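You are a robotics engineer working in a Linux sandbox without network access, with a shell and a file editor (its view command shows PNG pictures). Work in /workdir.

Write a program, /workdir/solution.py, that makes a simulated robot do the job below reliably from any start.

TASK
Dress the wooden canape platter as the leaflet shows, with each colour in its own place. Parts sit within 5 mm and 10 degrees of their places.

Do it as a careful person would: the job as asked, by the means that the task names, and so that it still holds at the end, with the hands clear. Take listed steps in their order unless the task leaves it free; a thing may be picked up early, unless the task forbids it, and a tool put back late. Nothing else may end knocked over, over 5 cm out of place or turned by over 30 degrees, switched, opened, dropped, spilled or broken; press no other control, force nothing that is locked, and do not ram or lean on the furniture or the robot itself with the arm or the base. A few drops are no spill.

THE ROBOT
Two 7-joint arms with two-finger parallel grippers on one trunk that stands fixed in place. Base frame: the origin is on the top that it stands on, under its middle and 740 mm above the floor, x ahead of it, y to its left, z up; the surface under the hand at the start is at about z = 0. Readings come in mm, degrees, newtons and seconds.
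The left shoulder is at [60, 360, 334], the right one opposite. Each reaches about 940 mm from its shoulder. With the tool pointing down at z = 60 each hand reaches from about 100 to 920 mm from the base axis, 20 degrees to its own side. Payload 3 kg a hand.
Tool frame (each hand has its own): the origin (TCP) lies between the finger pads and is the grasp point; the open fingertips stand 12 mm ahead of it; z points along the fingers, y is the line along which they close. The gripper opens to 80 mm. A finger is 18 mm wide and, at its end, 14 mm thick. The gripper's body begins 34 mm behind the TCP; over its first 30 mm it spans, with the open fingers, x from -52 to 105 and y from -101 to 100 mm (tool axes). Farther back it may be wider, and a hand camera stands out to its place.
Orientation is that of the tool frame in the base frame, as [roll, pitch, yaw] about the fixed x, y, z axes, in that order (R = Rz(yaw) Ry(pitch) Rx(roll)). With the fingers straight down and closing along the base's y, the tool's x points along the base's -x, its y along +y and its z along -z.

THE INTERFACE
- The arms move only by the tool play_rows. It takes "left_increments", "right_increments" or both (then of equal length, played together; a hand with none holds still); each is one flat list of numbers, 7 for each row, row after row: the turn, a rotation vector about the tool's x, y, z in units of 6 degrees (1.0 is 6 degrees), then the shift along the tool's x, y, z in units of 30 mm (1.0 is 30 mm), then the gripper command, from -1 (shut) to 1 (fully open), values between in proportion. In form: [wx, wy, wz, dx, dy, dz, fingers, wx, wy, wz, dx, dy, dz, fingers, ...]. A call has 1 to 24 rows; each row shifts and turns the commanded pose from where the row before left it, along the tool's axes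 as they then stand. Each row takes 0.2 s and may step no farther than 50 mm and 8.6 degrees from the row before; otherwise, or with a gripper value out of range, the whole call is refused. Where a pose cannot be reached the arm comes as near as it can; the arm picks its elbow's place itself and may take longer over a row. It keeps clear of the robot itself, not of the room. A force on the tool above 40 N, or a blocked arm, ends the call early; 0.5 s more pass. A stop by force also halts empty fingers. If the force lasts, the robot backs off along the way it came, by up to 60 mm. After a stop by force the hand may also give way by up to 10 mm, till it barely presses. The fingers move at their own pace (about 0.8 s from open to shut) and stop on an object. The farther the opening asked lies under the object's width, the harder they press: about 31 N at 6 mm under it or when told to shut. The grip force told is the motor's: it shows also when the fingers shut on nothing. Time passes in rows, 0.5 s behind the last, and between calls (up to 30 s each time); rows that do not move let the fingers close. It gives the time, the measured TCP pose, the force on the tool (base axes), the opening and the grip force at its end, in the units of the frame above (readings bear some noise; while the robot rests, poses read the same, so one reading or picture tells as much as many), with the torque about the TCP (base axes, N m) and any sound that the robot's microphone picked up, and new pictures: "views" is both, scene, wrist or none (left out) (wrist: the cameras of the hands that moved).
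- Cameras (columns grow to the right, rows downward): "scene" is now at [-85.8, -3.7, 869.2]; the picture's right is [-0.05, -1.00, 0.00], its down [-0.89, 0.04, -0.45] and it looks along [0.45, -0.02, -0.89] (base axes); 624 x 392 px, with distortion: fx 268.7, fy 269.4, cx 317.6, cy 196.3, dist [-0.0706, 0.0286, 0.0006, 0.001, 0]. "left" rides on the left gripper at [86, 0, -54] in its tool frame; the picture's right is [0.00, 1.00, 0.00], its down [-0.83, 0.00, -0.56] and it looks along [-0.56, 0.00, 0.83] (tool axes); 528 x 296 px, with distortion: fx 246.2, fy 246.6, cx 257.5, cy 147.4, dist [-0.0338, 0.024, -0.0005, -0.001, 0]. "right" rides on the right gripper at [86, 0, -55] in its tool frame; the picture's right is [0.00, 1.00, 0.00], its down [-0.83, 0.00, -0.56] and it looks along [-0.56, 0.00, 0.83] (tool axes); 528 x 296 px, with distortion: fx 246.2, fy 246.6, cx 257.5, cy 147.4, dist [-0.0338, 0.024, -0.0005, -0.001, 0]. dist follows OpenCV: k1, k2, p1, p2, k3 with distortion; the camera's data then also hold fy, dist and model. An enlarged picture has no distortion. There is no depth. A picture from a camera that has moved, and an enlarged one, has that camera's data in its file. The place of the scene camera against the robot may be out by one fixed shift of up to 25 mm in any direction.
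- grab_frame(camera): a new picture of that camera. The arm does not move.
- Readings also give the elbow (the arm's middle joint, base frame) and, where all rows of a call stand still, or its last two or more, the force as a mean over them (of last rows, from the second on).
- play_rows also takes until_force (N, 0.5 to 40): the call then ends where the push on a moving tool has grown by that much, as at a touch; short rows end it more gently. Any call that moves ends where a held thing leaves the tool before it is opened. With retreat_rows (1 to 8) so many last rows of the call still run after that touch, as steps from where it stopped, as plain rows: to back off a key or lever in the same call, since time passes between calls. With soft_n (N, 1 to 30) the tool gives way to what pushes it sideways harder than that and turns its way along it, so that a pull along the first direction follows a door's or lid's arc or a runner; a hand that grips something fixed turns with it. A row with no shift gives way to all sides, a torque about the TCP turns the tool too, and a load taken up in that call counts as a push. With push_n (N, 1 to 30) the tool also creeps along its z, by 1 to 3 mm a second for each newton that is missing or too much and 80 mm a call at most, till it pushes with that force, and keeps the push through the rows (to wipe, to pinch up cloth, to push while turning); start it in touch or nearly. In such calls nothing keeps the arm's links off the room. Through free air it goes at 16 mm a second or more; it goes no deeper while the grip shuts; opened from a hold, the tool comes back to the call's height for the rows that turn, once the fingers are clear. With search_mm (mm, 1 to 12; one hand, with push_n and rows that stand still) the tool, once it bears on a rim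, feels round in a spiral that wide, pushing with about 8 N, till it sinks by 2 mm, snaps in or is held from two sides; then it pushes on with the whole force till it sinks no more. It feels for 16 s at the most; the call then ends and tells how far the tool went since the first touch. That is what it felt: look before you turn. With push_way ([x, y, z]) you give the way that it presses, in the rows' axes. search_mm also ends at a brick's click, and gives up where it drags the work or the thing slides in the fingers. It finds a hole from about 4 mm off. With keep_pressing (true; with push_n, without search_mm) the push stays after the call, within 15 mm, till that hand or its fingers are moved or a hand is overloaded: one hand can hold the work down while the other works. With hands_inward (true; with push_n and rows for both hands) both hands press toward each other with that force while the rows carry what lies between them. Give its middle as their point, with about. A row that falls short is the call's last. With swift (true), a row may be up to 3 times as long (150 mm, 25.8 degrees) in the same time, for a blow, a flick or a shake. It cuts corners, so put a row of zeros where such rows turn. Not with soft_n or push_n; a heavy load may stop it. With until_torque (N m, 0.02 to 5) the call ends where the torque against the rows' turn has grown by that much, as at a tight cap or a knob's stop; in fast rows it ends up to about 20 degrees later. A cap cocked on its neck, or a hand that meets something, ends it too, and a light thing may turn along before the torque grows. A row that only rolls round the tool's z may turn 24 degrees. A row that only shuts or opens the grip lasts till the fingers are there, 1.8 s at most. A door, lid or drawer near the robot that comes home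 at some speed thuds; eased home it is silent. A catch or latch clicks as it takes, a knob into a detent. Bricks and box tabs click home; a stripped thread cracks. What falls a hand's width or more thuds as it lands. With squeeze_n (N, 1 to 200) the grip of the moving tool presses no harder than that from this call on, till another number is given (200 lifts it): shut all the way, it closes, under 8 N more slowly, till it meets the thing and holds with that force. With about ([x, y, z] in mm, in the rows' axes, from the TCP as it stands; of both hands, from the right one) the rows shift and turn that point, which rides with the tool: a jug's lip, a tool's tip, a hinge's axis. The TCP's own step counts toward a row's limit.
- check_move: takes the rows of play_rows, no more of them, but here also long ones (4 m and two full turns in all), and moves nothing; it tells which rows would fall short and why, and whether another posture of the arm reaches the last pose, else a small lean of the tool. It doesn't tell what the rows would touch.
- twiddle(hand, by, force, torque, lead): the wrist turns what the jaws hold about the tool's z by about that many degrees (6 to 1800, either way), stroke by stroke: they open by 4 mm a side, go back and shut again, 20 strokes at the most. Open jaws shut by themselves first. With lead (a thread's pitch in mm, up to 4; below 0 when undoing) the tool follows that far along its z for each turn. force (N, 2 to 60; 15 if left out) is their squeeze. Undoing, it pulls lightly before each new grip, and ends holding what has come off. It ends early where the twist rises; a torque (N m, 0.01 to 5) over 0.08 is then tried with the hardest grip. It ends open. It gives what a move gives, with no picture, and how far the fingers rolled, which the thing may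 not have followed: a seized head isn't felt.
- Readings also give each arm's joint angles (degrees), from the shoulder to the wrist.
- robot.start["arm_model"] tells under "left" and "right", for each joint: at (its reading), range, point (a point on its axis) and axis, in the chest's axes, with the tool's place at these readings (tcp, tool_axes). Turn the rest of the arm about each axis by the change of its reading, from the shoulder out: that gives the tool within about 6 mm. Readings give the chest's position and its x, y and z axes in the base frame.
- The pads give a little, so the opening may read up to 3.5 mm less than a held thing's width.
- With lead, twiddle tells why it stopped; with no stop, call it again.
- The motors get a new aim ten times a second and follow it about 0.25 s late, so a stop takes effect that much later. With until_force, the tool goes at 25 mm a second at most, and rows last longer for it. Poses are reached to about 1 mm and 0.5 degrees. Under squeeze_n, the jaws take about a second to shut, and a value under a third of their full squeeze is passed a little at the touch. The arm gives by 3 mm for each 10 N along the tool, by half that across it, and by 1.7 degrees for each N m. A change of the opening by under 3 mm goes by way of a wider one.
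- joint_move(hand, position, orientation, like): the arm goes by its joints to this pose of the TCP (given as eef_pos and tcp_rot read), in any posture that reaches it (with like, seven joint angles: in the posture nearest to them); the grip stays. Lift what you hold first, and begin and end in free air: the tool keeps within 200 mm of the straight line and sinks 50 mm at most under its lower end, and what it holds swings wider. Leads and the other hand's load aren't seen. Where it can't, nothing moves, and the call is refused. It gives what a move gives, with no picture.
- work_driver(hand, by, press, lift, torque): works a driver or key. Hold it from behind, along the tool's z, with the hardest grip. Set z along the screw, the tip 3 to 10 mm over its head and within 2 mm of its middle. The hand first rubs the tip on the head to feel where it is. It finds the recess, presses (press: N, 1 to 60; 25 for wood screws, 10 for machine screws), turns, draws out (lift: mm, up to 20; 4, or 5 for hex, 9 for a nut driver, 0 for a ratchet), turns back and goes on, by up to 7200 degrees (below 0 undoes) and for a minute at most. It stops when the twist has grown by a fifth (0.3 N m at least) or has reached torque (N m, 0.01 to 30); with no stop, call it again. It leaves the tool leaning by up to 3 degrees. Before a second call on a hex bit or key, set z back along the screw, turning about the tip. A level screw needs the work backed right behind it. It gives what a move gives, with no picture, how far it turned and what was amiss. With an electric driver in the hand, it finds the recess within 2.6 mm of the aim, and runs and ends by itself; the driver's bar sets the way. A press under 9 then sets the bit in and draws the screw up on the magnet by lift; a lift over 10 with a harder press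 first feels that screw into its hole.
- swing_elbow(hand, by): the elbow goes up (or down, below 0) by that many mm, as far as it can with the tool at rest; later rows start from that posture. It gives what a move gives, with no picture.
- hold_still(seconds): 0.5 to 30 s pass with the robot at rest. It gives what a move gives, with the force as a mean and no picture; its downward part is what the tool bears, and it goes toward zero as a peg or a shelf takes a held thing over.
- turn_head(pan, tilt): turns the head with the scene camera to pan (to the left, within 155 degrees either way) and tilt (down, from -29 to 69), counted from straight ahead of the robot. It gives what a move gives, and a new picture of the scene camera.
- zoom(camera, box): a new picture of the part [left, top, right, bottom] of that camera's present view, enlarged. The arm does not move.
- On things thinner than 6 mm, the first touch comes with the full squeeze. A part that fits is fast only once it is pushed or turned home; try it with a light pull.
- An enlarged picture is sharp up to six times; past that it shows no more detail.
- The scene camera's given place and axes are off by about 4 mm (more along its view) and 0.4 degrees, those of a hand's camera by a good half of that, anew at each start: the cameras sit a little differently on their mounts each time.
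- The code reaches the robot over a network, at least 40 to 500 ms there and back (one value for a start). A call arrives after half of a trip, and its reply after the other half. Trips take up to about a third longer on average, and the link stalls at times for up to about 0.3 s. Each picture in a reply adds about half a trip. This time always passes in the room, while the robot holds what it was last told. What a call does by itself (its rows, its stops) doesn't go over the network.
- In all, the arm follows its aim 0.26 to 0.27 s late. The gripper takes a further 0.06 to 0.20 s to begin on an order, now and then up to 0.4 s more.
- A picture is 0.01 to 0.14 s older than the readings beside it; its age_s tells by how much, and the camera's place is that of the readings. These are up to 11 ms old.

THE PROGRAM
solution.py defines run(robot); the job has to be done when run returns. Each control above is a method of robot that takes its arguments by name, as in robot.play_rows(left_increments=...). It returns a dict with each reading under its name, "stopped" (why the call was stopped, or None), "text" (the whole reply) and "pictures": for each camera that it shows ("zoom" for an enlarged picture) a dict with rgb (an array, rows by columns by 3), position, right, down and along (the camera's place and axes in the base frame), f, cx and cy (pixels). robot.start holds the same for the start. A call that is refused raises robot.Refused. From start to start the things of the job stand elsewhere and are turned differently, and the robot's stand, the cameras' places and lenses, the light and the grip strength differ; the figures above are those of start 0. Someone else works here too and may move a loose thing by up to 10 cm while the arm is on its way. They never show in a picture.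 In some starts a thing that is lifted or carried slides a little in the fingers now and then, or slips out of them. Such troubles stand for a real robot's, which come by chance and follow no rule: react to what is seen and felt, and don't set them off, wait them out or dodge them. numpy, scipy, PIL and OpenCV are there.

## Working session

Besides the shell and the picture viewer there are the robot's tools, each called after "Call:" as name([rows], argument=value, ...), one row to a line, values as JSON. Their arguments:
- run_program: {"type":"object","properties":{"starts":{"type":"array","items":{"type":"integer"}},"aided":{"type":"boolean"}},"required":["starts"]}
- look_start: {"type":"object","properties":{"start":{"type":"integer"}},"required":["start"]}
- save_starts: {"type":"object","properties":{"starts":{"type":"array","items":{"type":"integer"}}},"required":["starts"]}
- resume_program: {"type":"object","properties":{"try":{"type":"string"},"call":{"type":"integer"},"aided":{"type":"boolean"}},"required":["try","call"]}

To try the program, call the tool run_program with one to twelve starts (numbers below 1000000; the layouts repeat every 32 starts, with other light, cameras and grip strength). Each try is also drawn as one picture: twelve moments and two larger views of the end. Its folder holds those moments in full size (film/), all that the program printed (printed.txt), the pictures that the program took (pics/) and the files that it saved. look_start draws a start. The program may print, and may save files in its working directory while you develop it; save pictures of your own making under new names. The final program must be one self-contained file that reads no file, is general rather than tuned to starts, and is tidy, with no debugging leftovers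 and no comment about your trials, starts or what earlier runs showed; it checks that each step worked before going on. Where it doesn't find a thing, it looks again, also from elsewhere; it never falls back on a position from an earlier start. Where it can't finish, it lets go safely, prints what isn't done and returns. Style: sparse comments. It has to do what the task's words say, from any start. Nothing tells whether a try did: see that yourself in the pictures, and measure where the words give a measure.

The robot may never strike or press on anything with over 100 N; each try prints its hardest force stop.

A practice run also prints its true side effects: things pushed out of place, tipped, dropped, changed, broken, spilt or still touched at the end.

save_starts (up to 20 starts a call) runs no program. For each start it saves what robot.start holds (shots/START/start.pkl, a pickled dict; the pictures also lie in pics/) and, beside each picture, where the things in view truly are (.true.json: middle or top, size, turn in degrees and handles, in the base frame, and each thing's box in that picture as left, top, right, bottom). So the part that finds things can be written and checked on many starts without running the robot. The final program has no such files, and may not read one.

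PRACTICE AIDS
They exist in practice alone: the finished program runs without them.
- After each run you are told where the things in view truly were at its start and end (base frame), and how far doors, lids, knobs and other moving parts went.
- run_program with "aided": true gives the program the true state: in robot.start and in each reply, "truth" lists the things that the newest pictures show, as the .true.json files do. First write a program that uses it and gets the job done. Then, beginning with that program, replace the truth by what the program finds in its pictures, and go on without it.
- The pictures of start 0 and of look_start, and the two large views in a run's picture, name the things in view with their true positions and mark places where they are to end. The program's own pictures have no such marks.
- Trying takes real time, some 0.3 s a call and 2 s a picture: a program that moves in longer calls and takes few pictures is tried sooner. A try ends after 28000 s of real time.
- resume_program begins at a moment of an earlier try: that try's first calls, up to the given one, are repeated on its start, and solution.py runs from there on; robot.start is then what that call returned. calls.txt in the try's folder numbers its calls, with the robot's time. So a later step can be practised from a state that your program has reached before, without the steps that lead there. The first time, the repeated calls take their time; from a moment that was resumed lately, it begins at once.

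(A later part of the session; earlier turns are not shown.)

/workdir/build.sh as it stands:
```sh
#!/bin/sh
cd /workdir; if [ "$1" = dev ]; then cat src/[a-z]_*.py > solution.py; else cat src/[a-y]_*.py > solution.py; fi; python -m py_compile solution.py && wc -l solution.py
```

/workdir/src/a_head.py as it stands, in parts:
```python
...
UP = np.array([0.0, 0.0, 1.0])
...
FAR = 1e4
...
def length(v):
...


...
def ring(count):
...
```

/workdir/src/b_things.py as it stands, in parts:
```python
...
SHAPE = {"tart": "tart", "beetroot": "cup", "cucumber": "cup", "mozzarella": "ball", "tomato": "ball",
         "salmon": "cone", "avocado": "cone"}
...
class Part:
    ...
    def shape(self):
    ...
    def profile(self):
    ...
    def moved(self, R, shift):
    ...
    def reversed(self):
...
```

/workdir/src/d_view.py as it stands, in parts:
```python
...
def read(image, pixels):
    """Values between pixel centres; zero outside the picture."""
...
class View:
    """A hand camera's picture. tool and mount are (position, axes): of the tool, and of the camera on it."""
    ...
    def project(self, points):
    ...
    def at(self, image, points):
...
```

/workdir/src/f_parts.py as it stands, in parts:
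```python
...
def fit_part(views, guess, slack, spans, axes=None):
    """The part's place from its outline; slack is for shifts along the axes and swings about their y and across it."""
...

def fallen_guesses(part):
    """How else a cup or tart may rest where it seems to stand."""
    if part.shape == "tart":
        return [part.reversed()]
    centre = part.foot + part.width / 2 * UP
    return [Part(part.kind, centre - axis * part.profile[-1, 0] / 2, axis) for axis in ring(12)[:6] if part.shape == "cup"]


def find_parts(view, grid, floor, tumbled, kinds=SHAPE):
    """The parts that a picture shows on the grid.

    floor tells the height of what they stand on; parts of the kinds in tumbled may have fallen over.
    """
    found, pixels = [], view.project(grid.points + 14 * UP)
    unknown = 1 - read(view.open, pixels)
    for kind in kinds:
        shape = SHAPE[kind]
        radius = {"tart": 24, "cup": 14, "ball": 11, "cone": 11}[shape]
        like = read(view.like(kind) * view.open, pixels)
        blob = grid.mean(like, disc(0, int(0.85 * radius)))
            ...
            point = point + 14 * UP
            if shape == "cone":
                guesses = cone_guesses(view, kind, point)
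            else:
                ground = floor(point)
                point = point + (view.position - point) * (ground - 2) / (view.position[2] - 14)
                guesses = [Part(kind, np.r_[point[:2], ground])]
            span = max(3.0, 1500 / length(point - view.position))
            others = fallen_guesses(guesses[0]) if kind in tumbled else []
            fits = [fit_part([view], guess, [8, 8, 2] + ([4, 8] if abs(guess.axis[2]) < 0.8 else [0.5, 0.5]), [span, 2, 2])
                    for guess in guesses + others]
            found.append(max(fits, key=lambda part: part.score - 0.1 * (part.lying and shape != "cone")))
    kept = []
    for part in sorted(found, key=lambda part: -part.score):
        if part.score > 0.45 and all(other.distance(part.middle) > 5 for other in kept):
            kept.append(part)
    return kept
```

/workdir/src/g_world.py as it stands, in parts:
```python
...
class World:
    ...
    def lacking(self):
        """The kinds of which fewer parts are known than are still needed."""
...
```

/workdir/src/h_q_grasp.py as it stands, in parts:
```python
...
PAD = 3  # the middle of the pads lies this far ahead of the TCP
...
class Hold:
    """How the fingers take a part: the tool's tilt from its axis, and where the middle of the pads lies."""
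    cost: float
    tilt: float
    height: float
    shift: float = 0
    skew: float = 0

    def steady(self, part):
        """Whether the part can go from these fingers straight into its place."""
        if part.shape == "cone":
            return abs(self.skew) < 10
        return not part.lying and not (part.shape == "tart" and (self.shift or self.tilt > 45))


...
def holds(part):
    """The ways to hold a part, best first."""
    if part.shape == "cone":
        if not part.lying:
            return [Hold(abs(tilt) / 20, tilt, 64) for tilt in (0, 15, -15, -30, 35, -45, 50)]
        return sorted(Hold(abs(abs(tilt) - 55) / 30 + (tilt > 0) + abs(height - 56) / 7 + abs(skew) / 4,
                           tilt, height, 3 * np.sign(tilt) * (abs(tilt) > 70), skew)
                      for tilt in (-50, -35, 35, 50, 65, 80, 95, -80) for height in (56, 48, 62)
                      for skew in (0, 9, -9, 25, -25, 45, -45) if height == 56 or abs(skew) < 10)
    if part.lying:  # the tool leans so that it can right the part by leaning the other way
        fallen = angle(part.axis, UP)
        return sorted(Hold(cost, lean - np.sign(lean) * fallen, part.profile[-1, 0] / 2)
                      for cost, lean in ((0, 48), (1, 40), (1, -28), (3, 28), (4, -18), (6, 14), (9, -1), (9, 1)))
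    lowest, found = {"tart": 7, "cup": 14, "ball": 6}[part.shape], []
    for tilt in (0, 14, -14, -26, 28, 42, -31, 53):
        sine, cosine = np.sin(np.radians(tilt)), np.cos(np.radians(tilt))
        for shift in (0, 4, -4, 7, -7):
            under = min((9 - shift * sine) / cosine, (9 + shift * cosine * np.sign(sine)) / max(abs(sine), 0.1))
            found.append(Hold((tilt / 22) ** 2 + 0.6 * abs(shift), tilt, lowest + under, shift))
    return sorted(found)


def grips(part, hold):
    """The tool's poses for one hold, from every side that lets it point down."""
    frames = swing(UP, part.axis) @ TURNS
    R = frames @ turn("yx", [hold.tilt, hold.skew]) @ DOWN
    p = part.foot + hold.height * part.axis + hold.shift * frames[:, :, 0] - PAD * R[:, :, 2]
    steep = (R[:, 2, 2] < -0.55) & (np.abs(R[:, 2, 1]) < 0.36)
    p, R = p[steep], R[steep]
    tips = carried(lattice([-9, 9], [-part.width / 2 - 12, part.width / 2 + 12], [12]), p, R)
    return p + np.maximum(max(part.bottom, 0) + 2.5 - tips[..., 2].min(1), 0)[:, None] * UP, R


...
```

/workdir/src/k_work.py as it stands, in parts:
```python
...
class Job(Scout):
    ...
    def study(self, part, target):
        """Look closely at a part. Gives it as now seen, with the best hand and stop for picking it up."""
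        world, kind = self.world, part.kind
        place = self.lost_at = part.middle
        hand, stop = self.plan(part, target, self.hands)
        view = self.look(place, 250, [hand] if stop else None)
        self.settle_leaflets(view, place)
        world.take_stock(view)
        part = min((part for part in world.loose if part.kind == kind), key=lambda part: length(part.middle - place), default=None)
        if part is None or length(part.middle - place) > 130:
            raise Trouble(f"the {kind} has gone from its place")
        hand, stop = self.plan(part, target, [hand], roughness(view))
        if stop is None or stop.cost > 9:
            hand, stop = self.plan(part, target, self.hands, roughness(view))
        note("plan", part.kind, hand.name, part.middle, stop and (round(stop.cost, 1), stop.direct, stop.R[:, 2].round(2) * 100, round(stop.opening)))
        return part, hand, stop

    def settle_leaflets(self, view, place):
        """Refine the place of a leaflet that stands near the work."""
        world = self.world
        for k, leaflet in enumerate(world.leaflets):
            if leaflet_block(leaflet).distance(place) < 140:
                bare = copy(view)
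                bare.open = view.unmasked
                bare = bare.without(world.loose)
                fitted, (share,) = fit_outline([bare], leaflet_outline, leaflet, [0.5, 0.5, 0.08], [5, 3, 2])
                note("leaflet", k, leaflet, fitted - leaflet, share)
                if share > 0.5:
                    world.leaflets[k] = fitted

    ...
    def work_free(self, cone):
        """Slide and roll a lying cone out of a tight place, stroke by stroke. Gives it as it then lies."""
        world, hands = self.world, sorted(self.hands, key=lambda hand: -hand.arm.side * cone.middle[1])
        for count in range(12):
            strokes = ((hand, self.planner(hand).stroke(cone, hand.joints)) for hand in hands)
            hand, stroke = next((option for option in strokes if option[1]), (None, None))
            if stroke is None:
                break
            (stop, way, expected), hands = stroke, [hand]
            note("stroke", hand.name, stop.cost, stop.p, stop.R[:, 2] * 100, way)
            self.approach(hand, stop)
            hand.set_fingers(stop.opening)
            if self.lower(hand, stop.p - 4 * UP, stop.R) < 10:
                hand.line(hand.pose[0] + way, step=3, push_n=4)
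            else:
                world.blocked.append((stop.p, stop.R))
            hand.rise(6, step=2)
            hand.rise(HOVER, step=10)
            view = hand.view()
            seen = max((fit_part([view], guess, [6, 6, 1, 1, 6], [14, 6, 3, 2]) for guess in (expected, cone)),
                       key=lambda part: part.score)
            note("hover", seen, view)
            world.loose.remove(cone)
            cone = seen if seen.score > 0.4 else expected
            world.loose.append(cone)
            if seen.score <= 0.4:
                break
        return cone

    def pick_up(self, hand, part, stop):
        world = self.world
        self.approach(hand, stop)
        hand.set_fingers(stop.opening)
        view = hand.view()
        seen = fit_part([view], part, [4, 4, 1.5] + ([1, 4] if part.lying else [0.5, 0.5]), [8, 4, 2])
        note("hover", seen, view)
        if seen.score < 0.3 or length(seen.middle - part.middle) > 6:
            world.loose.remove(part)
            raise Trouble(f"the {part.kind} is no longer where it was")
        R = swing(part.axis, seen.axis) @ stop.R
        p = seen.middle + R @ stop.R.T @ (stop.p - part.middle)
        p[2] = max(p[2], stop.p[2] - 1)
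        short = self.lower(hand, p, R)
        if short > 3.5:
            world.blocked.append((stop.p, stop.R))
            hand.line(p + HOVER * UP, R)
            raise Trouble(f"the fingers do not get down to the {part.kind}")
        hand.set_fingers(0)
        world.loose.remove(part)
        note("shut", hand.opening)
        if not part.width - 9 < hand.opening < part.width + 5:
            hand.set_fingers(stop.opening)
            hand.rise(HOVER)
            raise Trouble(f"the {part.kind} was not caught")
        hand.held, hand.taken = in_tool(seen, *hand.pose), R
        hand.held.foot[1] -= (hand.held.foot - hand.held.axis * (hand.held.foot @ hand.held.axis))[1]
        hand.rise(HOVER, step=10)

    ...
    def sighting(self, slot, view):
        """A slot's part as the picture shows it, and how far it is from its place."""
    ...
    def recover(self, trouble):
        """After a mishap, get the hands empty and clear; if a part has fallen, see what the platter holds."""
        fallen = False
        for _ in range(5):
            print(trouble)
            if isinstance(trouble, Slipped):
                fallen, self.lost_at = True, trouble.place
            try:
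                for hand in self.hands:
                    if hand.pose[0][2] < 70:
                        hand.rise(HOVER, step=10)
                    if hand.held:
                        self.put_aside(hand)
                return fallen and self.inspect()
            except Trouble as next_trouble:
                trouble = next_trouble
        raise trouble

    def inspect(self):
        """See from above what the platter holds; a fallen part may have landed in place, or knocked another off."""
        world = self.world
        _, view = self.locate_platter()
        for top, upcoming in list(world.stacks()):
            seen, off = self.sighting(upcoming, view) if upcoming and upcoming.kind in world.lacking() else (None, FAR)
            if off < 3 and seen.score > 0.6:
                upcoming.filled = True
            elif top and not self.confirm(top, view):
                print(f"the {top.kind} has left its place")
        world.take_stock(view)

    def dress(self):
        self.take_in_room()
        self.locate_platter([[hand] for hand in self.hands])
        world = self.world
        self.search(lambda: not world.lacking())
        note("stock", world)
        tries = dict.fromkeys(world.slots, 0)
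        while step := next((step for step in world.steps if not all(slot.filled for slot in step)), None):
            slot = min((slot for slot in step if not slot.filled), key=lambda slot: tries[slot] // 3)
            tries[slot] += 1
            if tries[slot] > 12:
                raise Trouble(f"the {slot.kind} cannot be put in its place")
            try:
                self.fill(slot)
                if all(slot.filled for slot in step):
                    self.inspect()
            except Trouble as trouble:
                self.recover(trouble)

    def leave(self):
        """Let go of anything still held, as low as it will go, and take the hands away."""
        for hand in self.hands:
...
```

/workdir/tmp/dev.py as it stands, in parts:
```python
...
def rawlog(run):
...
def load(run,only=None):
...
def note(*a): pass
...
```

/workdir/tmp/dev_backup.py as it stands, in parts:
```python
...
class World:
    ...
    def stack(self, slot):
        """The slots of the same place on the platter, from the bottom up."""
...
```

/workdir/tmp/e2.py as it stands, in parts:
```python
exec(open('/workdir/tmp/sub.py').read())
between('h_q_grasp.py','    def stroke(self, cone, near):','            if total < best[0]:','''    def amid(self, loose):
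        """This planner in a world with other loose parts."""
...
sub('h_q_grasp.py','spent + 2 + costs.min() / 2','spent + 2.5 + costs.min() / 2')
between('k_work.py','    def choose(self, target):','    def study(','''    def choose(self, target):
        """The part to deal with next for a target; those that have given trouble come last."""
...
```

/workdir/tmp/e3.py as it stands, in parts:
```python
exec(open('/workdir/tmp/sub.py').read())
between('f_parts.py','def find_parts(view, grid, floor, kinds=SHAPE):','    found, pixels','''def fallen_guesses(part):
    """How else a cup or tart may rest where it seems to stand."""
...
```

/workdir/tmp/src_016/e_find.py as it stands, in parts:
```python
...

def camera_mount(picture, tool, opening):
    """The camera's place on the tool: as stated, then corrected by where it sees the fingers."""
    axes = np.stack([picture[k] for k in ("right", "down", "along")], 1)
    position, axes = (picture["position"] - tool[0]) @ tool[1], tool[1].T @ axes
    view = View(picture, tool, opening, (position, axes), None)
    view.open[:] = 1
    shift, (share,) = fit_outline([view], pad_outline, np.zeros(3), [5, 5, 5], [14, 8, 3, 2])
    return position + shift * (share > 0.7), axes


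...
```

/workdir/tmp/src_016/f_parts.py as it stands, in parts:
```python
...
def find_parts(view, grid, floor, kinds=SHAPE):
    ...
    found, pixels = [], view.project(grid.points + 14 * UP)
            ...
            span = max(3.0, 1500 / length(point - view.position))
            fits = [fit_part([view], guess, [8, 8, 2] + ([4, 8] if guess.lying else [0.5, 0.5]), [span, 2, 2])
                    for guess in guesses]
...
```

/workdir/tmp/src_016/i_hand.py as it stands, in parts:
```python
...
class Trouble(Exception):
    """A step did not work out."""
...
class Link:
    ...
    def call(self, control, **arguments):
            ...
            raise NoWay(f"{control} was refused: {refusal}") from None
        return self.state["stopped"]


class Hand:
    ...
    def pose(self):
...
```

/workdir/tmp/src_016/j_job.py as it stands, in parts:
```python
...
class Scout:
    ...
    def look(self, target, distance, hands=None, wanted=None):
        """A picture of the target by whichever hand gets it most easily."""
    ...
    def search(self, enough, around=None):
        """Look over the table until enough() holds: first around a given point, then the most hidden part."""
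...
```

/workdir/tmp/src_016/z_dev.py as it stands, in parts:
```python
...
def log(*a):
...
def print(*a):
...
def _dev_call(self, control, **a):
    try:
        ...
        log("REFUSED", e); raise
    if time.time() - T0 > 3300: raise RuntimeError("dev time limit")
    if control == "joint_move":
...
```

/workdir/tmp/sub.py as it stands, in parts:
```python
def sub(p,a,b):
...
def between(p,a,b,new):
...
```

View /workdir/tmp/g1.png

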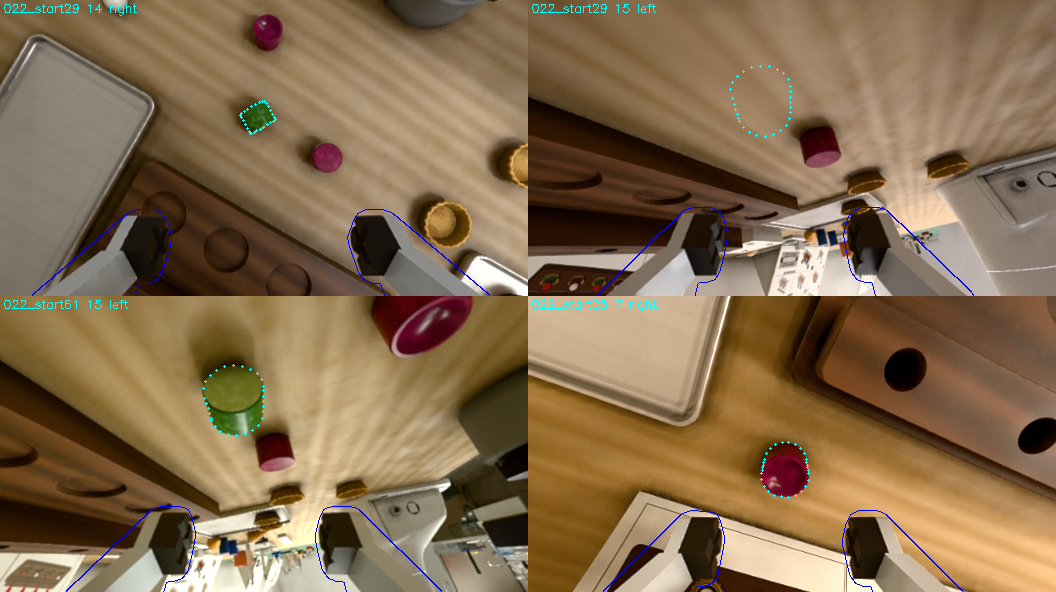

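```bash
cd /workdir; grep -l "slipped" runs/*/log.txt | while read f; do echo "== $f"; grep -v "  stock" $f | grep -B3 -A4 "PRINT.*slipped" | sed 's/np.float64//g; s/  */ /g' | cut -c1-150; done | head -150
```

```text
== runs/014_start0/log.txt
[833s v76] held salmon left [431.8 109.9 140.4] tilt 4.5 yaw -69.9 score 0.41 err [ 4.8 -4.1 1.4] true tilt 23 yaw -155.0 | shift(tool) [-8.1 -0.6 -4.
[835s v77] held salmon left [432.9 108.6 132.1] tilt 0.3 yaw -50.5 score 0.31 err [ 3.9 -4.4 3.1] true tilt 19 yaw -161.0 | shift(tool) [-0.5 -0.1 -0.
[838s v77] stopped play_rows stopped in row 6 (left hand): the held thing left the tool; the commanded pose is now the measured one
[838s v77] PRINT the salmon slipped out of the fingers
[847s v78] platter [388.7 0.1 -90.4] [0.8] 0.5806240811682264
[847s v78] placed tomato left [ 356.5 -109.4 46.9] tilt 0.1 yaw -141.4 score 1.00 err [-1.5 -0.4 -0.1] true tilt 1 yaw -163.0 | off [-2. -1.4 0.1]
[847s v78] placed mozzarella left [356.7 -38. 47.4] tilt 0.2 yaw -138.4 score 1.00 err [-1.3 0. 0.4] true tilt 0 yaw -91.0 | off [-1.9 -1.9 0.5]
[847s v78] placed tomato left [358.7 34.5 46.7] tilt 0.1 yaw 102.6 score 1.00 err [-1.3 0.5 -0.3] true tilt 0 yaw 95.0 | off [-0.2 -1.5 -0.1]
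== runs/014_start5/log.txt
[3088s v272] held tart left [357.7 -39.9 84.3] tilt 1.3 yaw -142.0 score 0.59 err [-0.3 0.1 -5.7] true tilt 29 yaw 170.0 | shift(tool) [-5.2 -0.4 -2.3
[3090s v273] held tart left [361.5 -38.4 87.3] tilt 1.5 yaw -143.3 score 0.71 err [-0.5 -0.4 -5.7] true tilt 30 yaw 180.0 | shift(tool) [-0.3 -0.2 0.2
[3095s v273] stopped play_rows stopped in row 12 (left hand): the held thing left the tool; the commanded pose is now the measured one
[3095s v273] PRINT the tart slipped out of the fingers
[3104s v274] platter [387.4 -3.5 -90.5] [0.7] 6.498404895915397
[3104s v274] placed salmon left [ 430.3 -106.2 66.7] tilt 2.4 yaw 86.9 score 0.90 err [ -3.7 -216.2 -0.3] true tilt 0 yaw -25.0 | off [-0.1 5.7 -0.3]
[3104s v274] placed avocado left [431.5 -35.9 66.5] tilt 2.2 yaw 77.9 score 0.90 err [-1.5 -1.9 -0.5] true tilt 0 yaw -152.0 | off [ 0.5 4. -0.5]
[3104s v274] placed avocado left [432.3 37. 67. ] tilt 4.0 yaw 84.4 score 0.57 err [-1.7 -1. -0. ] true tilt 0 yaw -124.0 | off [ 0.6 4.9 -0. ]
== runs/016_start5/log.txt
[873s v68] lowered [0.5 0.3 0.6] False
[876s v68] shut 30.1
[881s v68] stopped joint_move stopped (left hand): the held thing left the tool; the commanded pose is now the measured one
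[881s v68] PRINT the avocado slipped out of the fingers
[890s v69] platter [388.2 -0.6 -90.1] [0.9] 0.838685631102112
[890s v69] placed mozzarella left [357.6 107.8 46.8] tilt 0.0 yaw 159.0 score 1.00 err [-1.4 -0.2 -0.2] true tilt 0 yaw 86.0 | off [-1.1 -0.3 0. ]
[890s v69] placed tomato left [356.8 36.1 46.8] tilt 0.0 yaw 98.9 score 1.00 err [-1.2 0.1 -0.2] true tilt 2 yaw -19.0 | off [-1.9 0.1 0. ]
[890s v69] placed mozzarella left [356.7 -37.9 46.9] tilt 0.0 yaw 152.3 score 1.00 err [-2.3 0.1 -0.1] true tilt 0 yaw -56.0 | off [-1.9 -2. 0. ]
== runs/016_start6/log.txt
[485s v38] lowered [-0.9 2. 1.3] False
[488s v38] shut 28.3
[490s v38] stopped play_rows stopped in row 7 (right hand): the held thing left the tool; the commanded pose is now the measured one
[490s v38] PRINT the beetroot slipped out of the fingers
[495s v39] platter [ 351.5 -351.8 -91. ] [0.9] 1.4784884841679187
[495s v39] placed beetroot right [ 322.4 -242.5 29.5] tilt 0.0 yaw 165.7 score 0.93 err [-1.6 0.5 -0.5] true tilt 0 yaw -167.0 | off [-1.2 -0.2 0. ]
[495s v39] placed cucumber right [ 321.4 -314.2 29.5] tilt 0.0 yaw 131.6 score 1.00 err [-1.6 -0.2 -0.5] true tilt 0 yaw 150.0 | off [-1.2 0.1 0. ]
[495s v39] placed beetroot right [ 321.6 -386.3 29.5] tilt 0.0 yaw 0.0 score 0.00 | off [0. 0. 0.]
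```

```bash
cd /workdir; python - <<'E'
import re,glob,collections
D=collections.defaultdict(list)
for f in glob.glob('runs/01[1-6]*/log.txt')+glob.glob('runs/02[12]*/log.txt'):
    k=None
    for l in open(f):
        m=re.search(r'\] hover (\w+)',l)
        if m: k=m[1]
        m=re.search(r'\] shut ([\d.]+)',l)
        if m: D[k].append(float(m[1]))
for k,v in D.items():
    v=sorted(v); print(k,len(v),v[:8],v[len(v)//2],v[-5:])
E
```

```text
tart 79 [0.2, 0.2, 47.3, 47.6, 47.6, 47.6, 47.7, 47.7] 48.6 [49.2, 49.2, 49.3, 49.4, 49.5]
beetroot 48 [0.0, 21.9, 27.9, 27.9, 27.9, 28.0, 28.0, 28.0] 28.5 [29.1, 29.1, 29.1, 29.3, 32.6]
cucumber 42 [27.7, 27.9, 27.9, 28.0, 28.1, 28.1, 28.2, 28.2] 28.5 [28.9, 29.0, 29.0, 29.0, 29.0]
mozzarella 49 [20.9, 21.3, 21.3, 21.3, 21.3, 21.4, 21.4, 21.4] 21.6 [22.0, 22.0, 22.0, 22.0, 22.1]
tomato 38 [21.3, 21.3, 21.4, 21.4, 21.4, 21.4, 21.5, 21.5] 21.8 [22.1, 22.1, 22.2, 22.2, 22.3]
salmon 52 [25.7, 26.3, 26.4, 28.5, 28.7, 28.8, 28.8, 28.9] 29.7 [32.2, 32.5, 33.0, 33.3, 34.0]
avocado 45 [23.6, 25.7, 26.8, 27.1, 27.2, 27.8, 28.2, 28.3] 29.4 [30.2, 30.4, 30.5, 30.8, 33.4]
```

```bash
cd /workdir; cp -r src tmp/src_022; python - <<'E'
exec(open('tmp/sub.py').read())
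between('f_parts.py','def fallen_guesses(part):','def find_parts(','''def lying_guesses(cup):
    """How a cup may lie on its side where it seems to stand."""
    centre = cup.foot + cup.width / 2 * UP
    return [Part(cup.kind, centre - axis * cup.profile[-1, 0] / 2, axis) for axis in ring(12)[:6]]


def open_above(view, cup):
    """Whether an enlarged picture of a standing cup shows the inner edge of its rim."""
    top = fit_part([view], cup, [3, 3, 0.3, 0.1, 0.1], [20, 8, 5]).middle + cup.profile[-1, 0] / 2 * UP
    light = view.at(np.log(view.raw[..., 2] + 10), top + np.arange(10.5, 13.1, 0.25)[:, None, None] * ring(48))
    return np.median(np.abs(light[2:] - light[:-2]).max(0)) > 0.045


''')
sub('f_parts.py','floor tells the height of what they stand on; parts of the kinds in tumbled may have fallen over.','floor tells the height of what they stand on; cups of the kinds in tumbled may lie on their side.')
sub('f_parts.py','others = fallen_guesses(guesses[0]) if kind in tumbled else []','others = lying_guesses(guesses[0]) if shape == "cup" and kind in tumbled else []')
sub('f_parts.py','([4, 8] if abs(guess.axis[2]) < 0.8 else [0.5, 0.5])','([4, 8] if guess.lying else [0.5, 0.5])')
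sub('h_q_grasp.py','''    skew: float = 0

''','''    skew: float = 0
    lift: float = 0

''')
sub('h_q_grasp.py','''        return sorted(Hold(cost, lean - np.sign(lean) * fallen, part.profile[-1, 0] / 2)
                      for cost, lean in ((0, 48), (1, 40), (1, -28), (3, 28), (4, -18), (6, 14), (9, -1), (9, 1)))''',
'''        return sorted(Hold(cost + lift, lean - np.sign(lean) * fallen, part.profile[-1, 0] / 2, lift=lift)
                      for cost, lean in ((0, 48), (1, 40), (1, -28), (3, 28), (4, -18), (6, 14), (9, -1), (9, 1))
                      for lift in (0, 7, 12) if lift < 10 or fallen > 135)''')
sub('h_q_grasp.py','+ hold.shift * frames[:, :, 0] - PAD * R[:, :, 2]','+ hold.shift * frames[:, :, 0] + hold.lift * UP - PAD * R[:, :, 2]')
open('src/i_hand.py','a').write('''
    def enlarged(self, view, point, radius):
        """An enlarged picture of what lies around a point in this hand's present view."""
        middle, half = view.project(point), radius * view.focal / length(view.position - point)
        box = np.clip([middle - half, middle + half], 0, view.open.shape[::-1]).astype(int)
        picture = self.link.picture("zoom", "zoom", camera=self.name, box=box.ravel().tolist())
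        return View(picture, self.pose, self.opening, (self.mount[0], self.pose[1].T @ camera_axes(picture)), self.tint)
''')
sub('i_hand.py','''        return self.state["stopped"]

''','''        return self.state["stopped"]

''')
sub('i_hand.py','self.link.picture("zoom", "zoom", camera=self.name, box=box.ravel().tolist())','self.link.robot.zoom(camera=self.name, box=box.ravel().tolist())["pictures"]["zoom"]')
sub('e_find.py','''    axes = np.stack([picture[k] for k in ("right", "down", "along")], 1)
    position, axes = (picture["position"] - tool[0]) @ tool[1], tool[1].T @ axes
''','''    position, axes = (picture["position"] - tool[0]) @ tool[1], tool[1].T @ camera_axes(picture)
''')
sub('e_find.py','def camera_mount(','''def camera_axes(picture):
    return np.stack([picture[k] for k in ("right", "down", "along")], 1)


def camera_mount(''')
sub('k_work.py','''            raise Trouble(f"the {kind} has gone from its place")
''','''            raise Trouble(f"the {kind} has gone from its place")
        if part.shape == "cup" and kind in world.tumbled and abs(part.axis[2]) > 0.8:
            part = self.which_way_up(part)
''')
sub('k_work.py','''    def settle_leaflets(''','''    def which_way_up(self, cup):
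        """A standing cup, upright or upside down as a close look shows it."""
        view = self.look(cup.middle, 220)
        hand = min(self.hands, key=lambda hand: length(hand.pose[0] - view.tool[0]))
        if open_above(hand.enlarged(view, cup.middle + 10 * UP, 20), cup) == cup.lying:
            self.world.loose.remove(cup)
            cup = cup.reversed()
            self.world.loose.append(cup)
        note("way up", cup.kind, cup.axis)
        return cup

    def settle_leaflets(''')
sub('k_work.py','if not part.width - 9 < hand.opening < part.width + 5:','if abs(hand.opening + 1 - part.width) > (7.5 if part.shape == "cone" else 3.5):')
sub('k_work.py','for count in range(12):','for _ in range(12):')
sub('k_work.py','''        """After a mishap, get the hands empty and clear; if a part has fallen, see what the platter holds."""
        fallen = False
''','''        """After a mishap, get the hands empty and clear; if it came with a part in hand, see what the platter holds."""
        upset = any(hand.held for hand in self.hands)
''')
sub('k_work.py','fallen, self.lost_at = True, trouble.place','upset, self.lost_at = True, trouble.place')
sub('k_work.py','return fallen and self.inspect()','return upset and self.inspect()')
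sub('k_work.py','''            seen, off = self.sighting(upcoming, view) if upcoming and upcoming.kind in world.lacking() else (None, FAR)
''','''            astray = upcoming and upcoming.kind in world.lacking() and SHAPE[upcoming.kind] != "cup"
            seen, off = self.sighting(upcoming, view) if astray else (None, FAR)
''')
sub('k_work.py','''                print(f"the {top.kind} has left its place")
''','''                print(f"the {top.kind} has left its place")
                world.tumbled.add(top.kind)
''')
sub('k_work.py','''            except Trouble as trouble:
                self.recover(trouble)

    def leave''','''            except Trouble as trouble:
                world.tumbled.add(slot.kind)
                self.recover(trouble)

    def leave''')
E
cat > tmp/z2.py <<'E'
exec(open('/workdir/tmp/dev.py').read())
out=[]
for s in (29,25,11,61):
    o=rawlog(f'022_start{s}')
    for z in pickle.load(open(f'/workdir/runs/022_start{s}/zooms.pkl','rb')):
        pic=z['pic']; e=o['log'][z['view']]; p,R=z['tool']; mount=e['mount']
        v=View(pic,z['tool'],80,(mount[0],R.T@camera_axes(pic)),e['tint'])
        cup=Part(z['kind'],z['foot'],z['axis']); 
        out.append((z['tilt'],[int(open_above(v,c)) for c in (cup,cup.reversed(),cup.moved(np.eye(3),np.array([1.5,-1,1])))]))
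print(sorted(out))
E
python tmp/z2.py; ./build.sh dev
```

```text
[(0, [1, 1, 1]), (0, [1, 1, 1]), (0, [1, 1, 1]), (0, [1, 1, 1]), (0, [1, 1, 1]), (0, [1, 1, 1]), (0, [1, 1, 1]), (0, [1, 1, 1]), (0, [1, 1, 1]), (0, [1, 1, 1]), (0, [1, 1, 1]), (0, [1, 1, 1]), (0, [1, 1, 1]), (0, [1, 1, 1]), (180, [0, 0, 0]), (180, [0, 0, 0]), (180, [0, 0, 0]), (180, [0, 0, 0]), (180, [0, 0, 0]), (180, [0, 0, 0]), (180, [0, 0, 0]), (180, [0, 0, 0]), (180, [0, 0, 0]), (180, [0, 0, 0]), (180, [0, 0, 0]), (180, [0, 0, 0]), (180, [0, 0, 0]), (180, [0, 0, 0]), (180, [0, 0, 0])]
1860 solution.py
```

```bash
cd /workdir; sed -i 's/T0 > 3300/T0 > 6000/' src/z_dev.py; ./build.sh dev
```

```text
1860 solution.py
```

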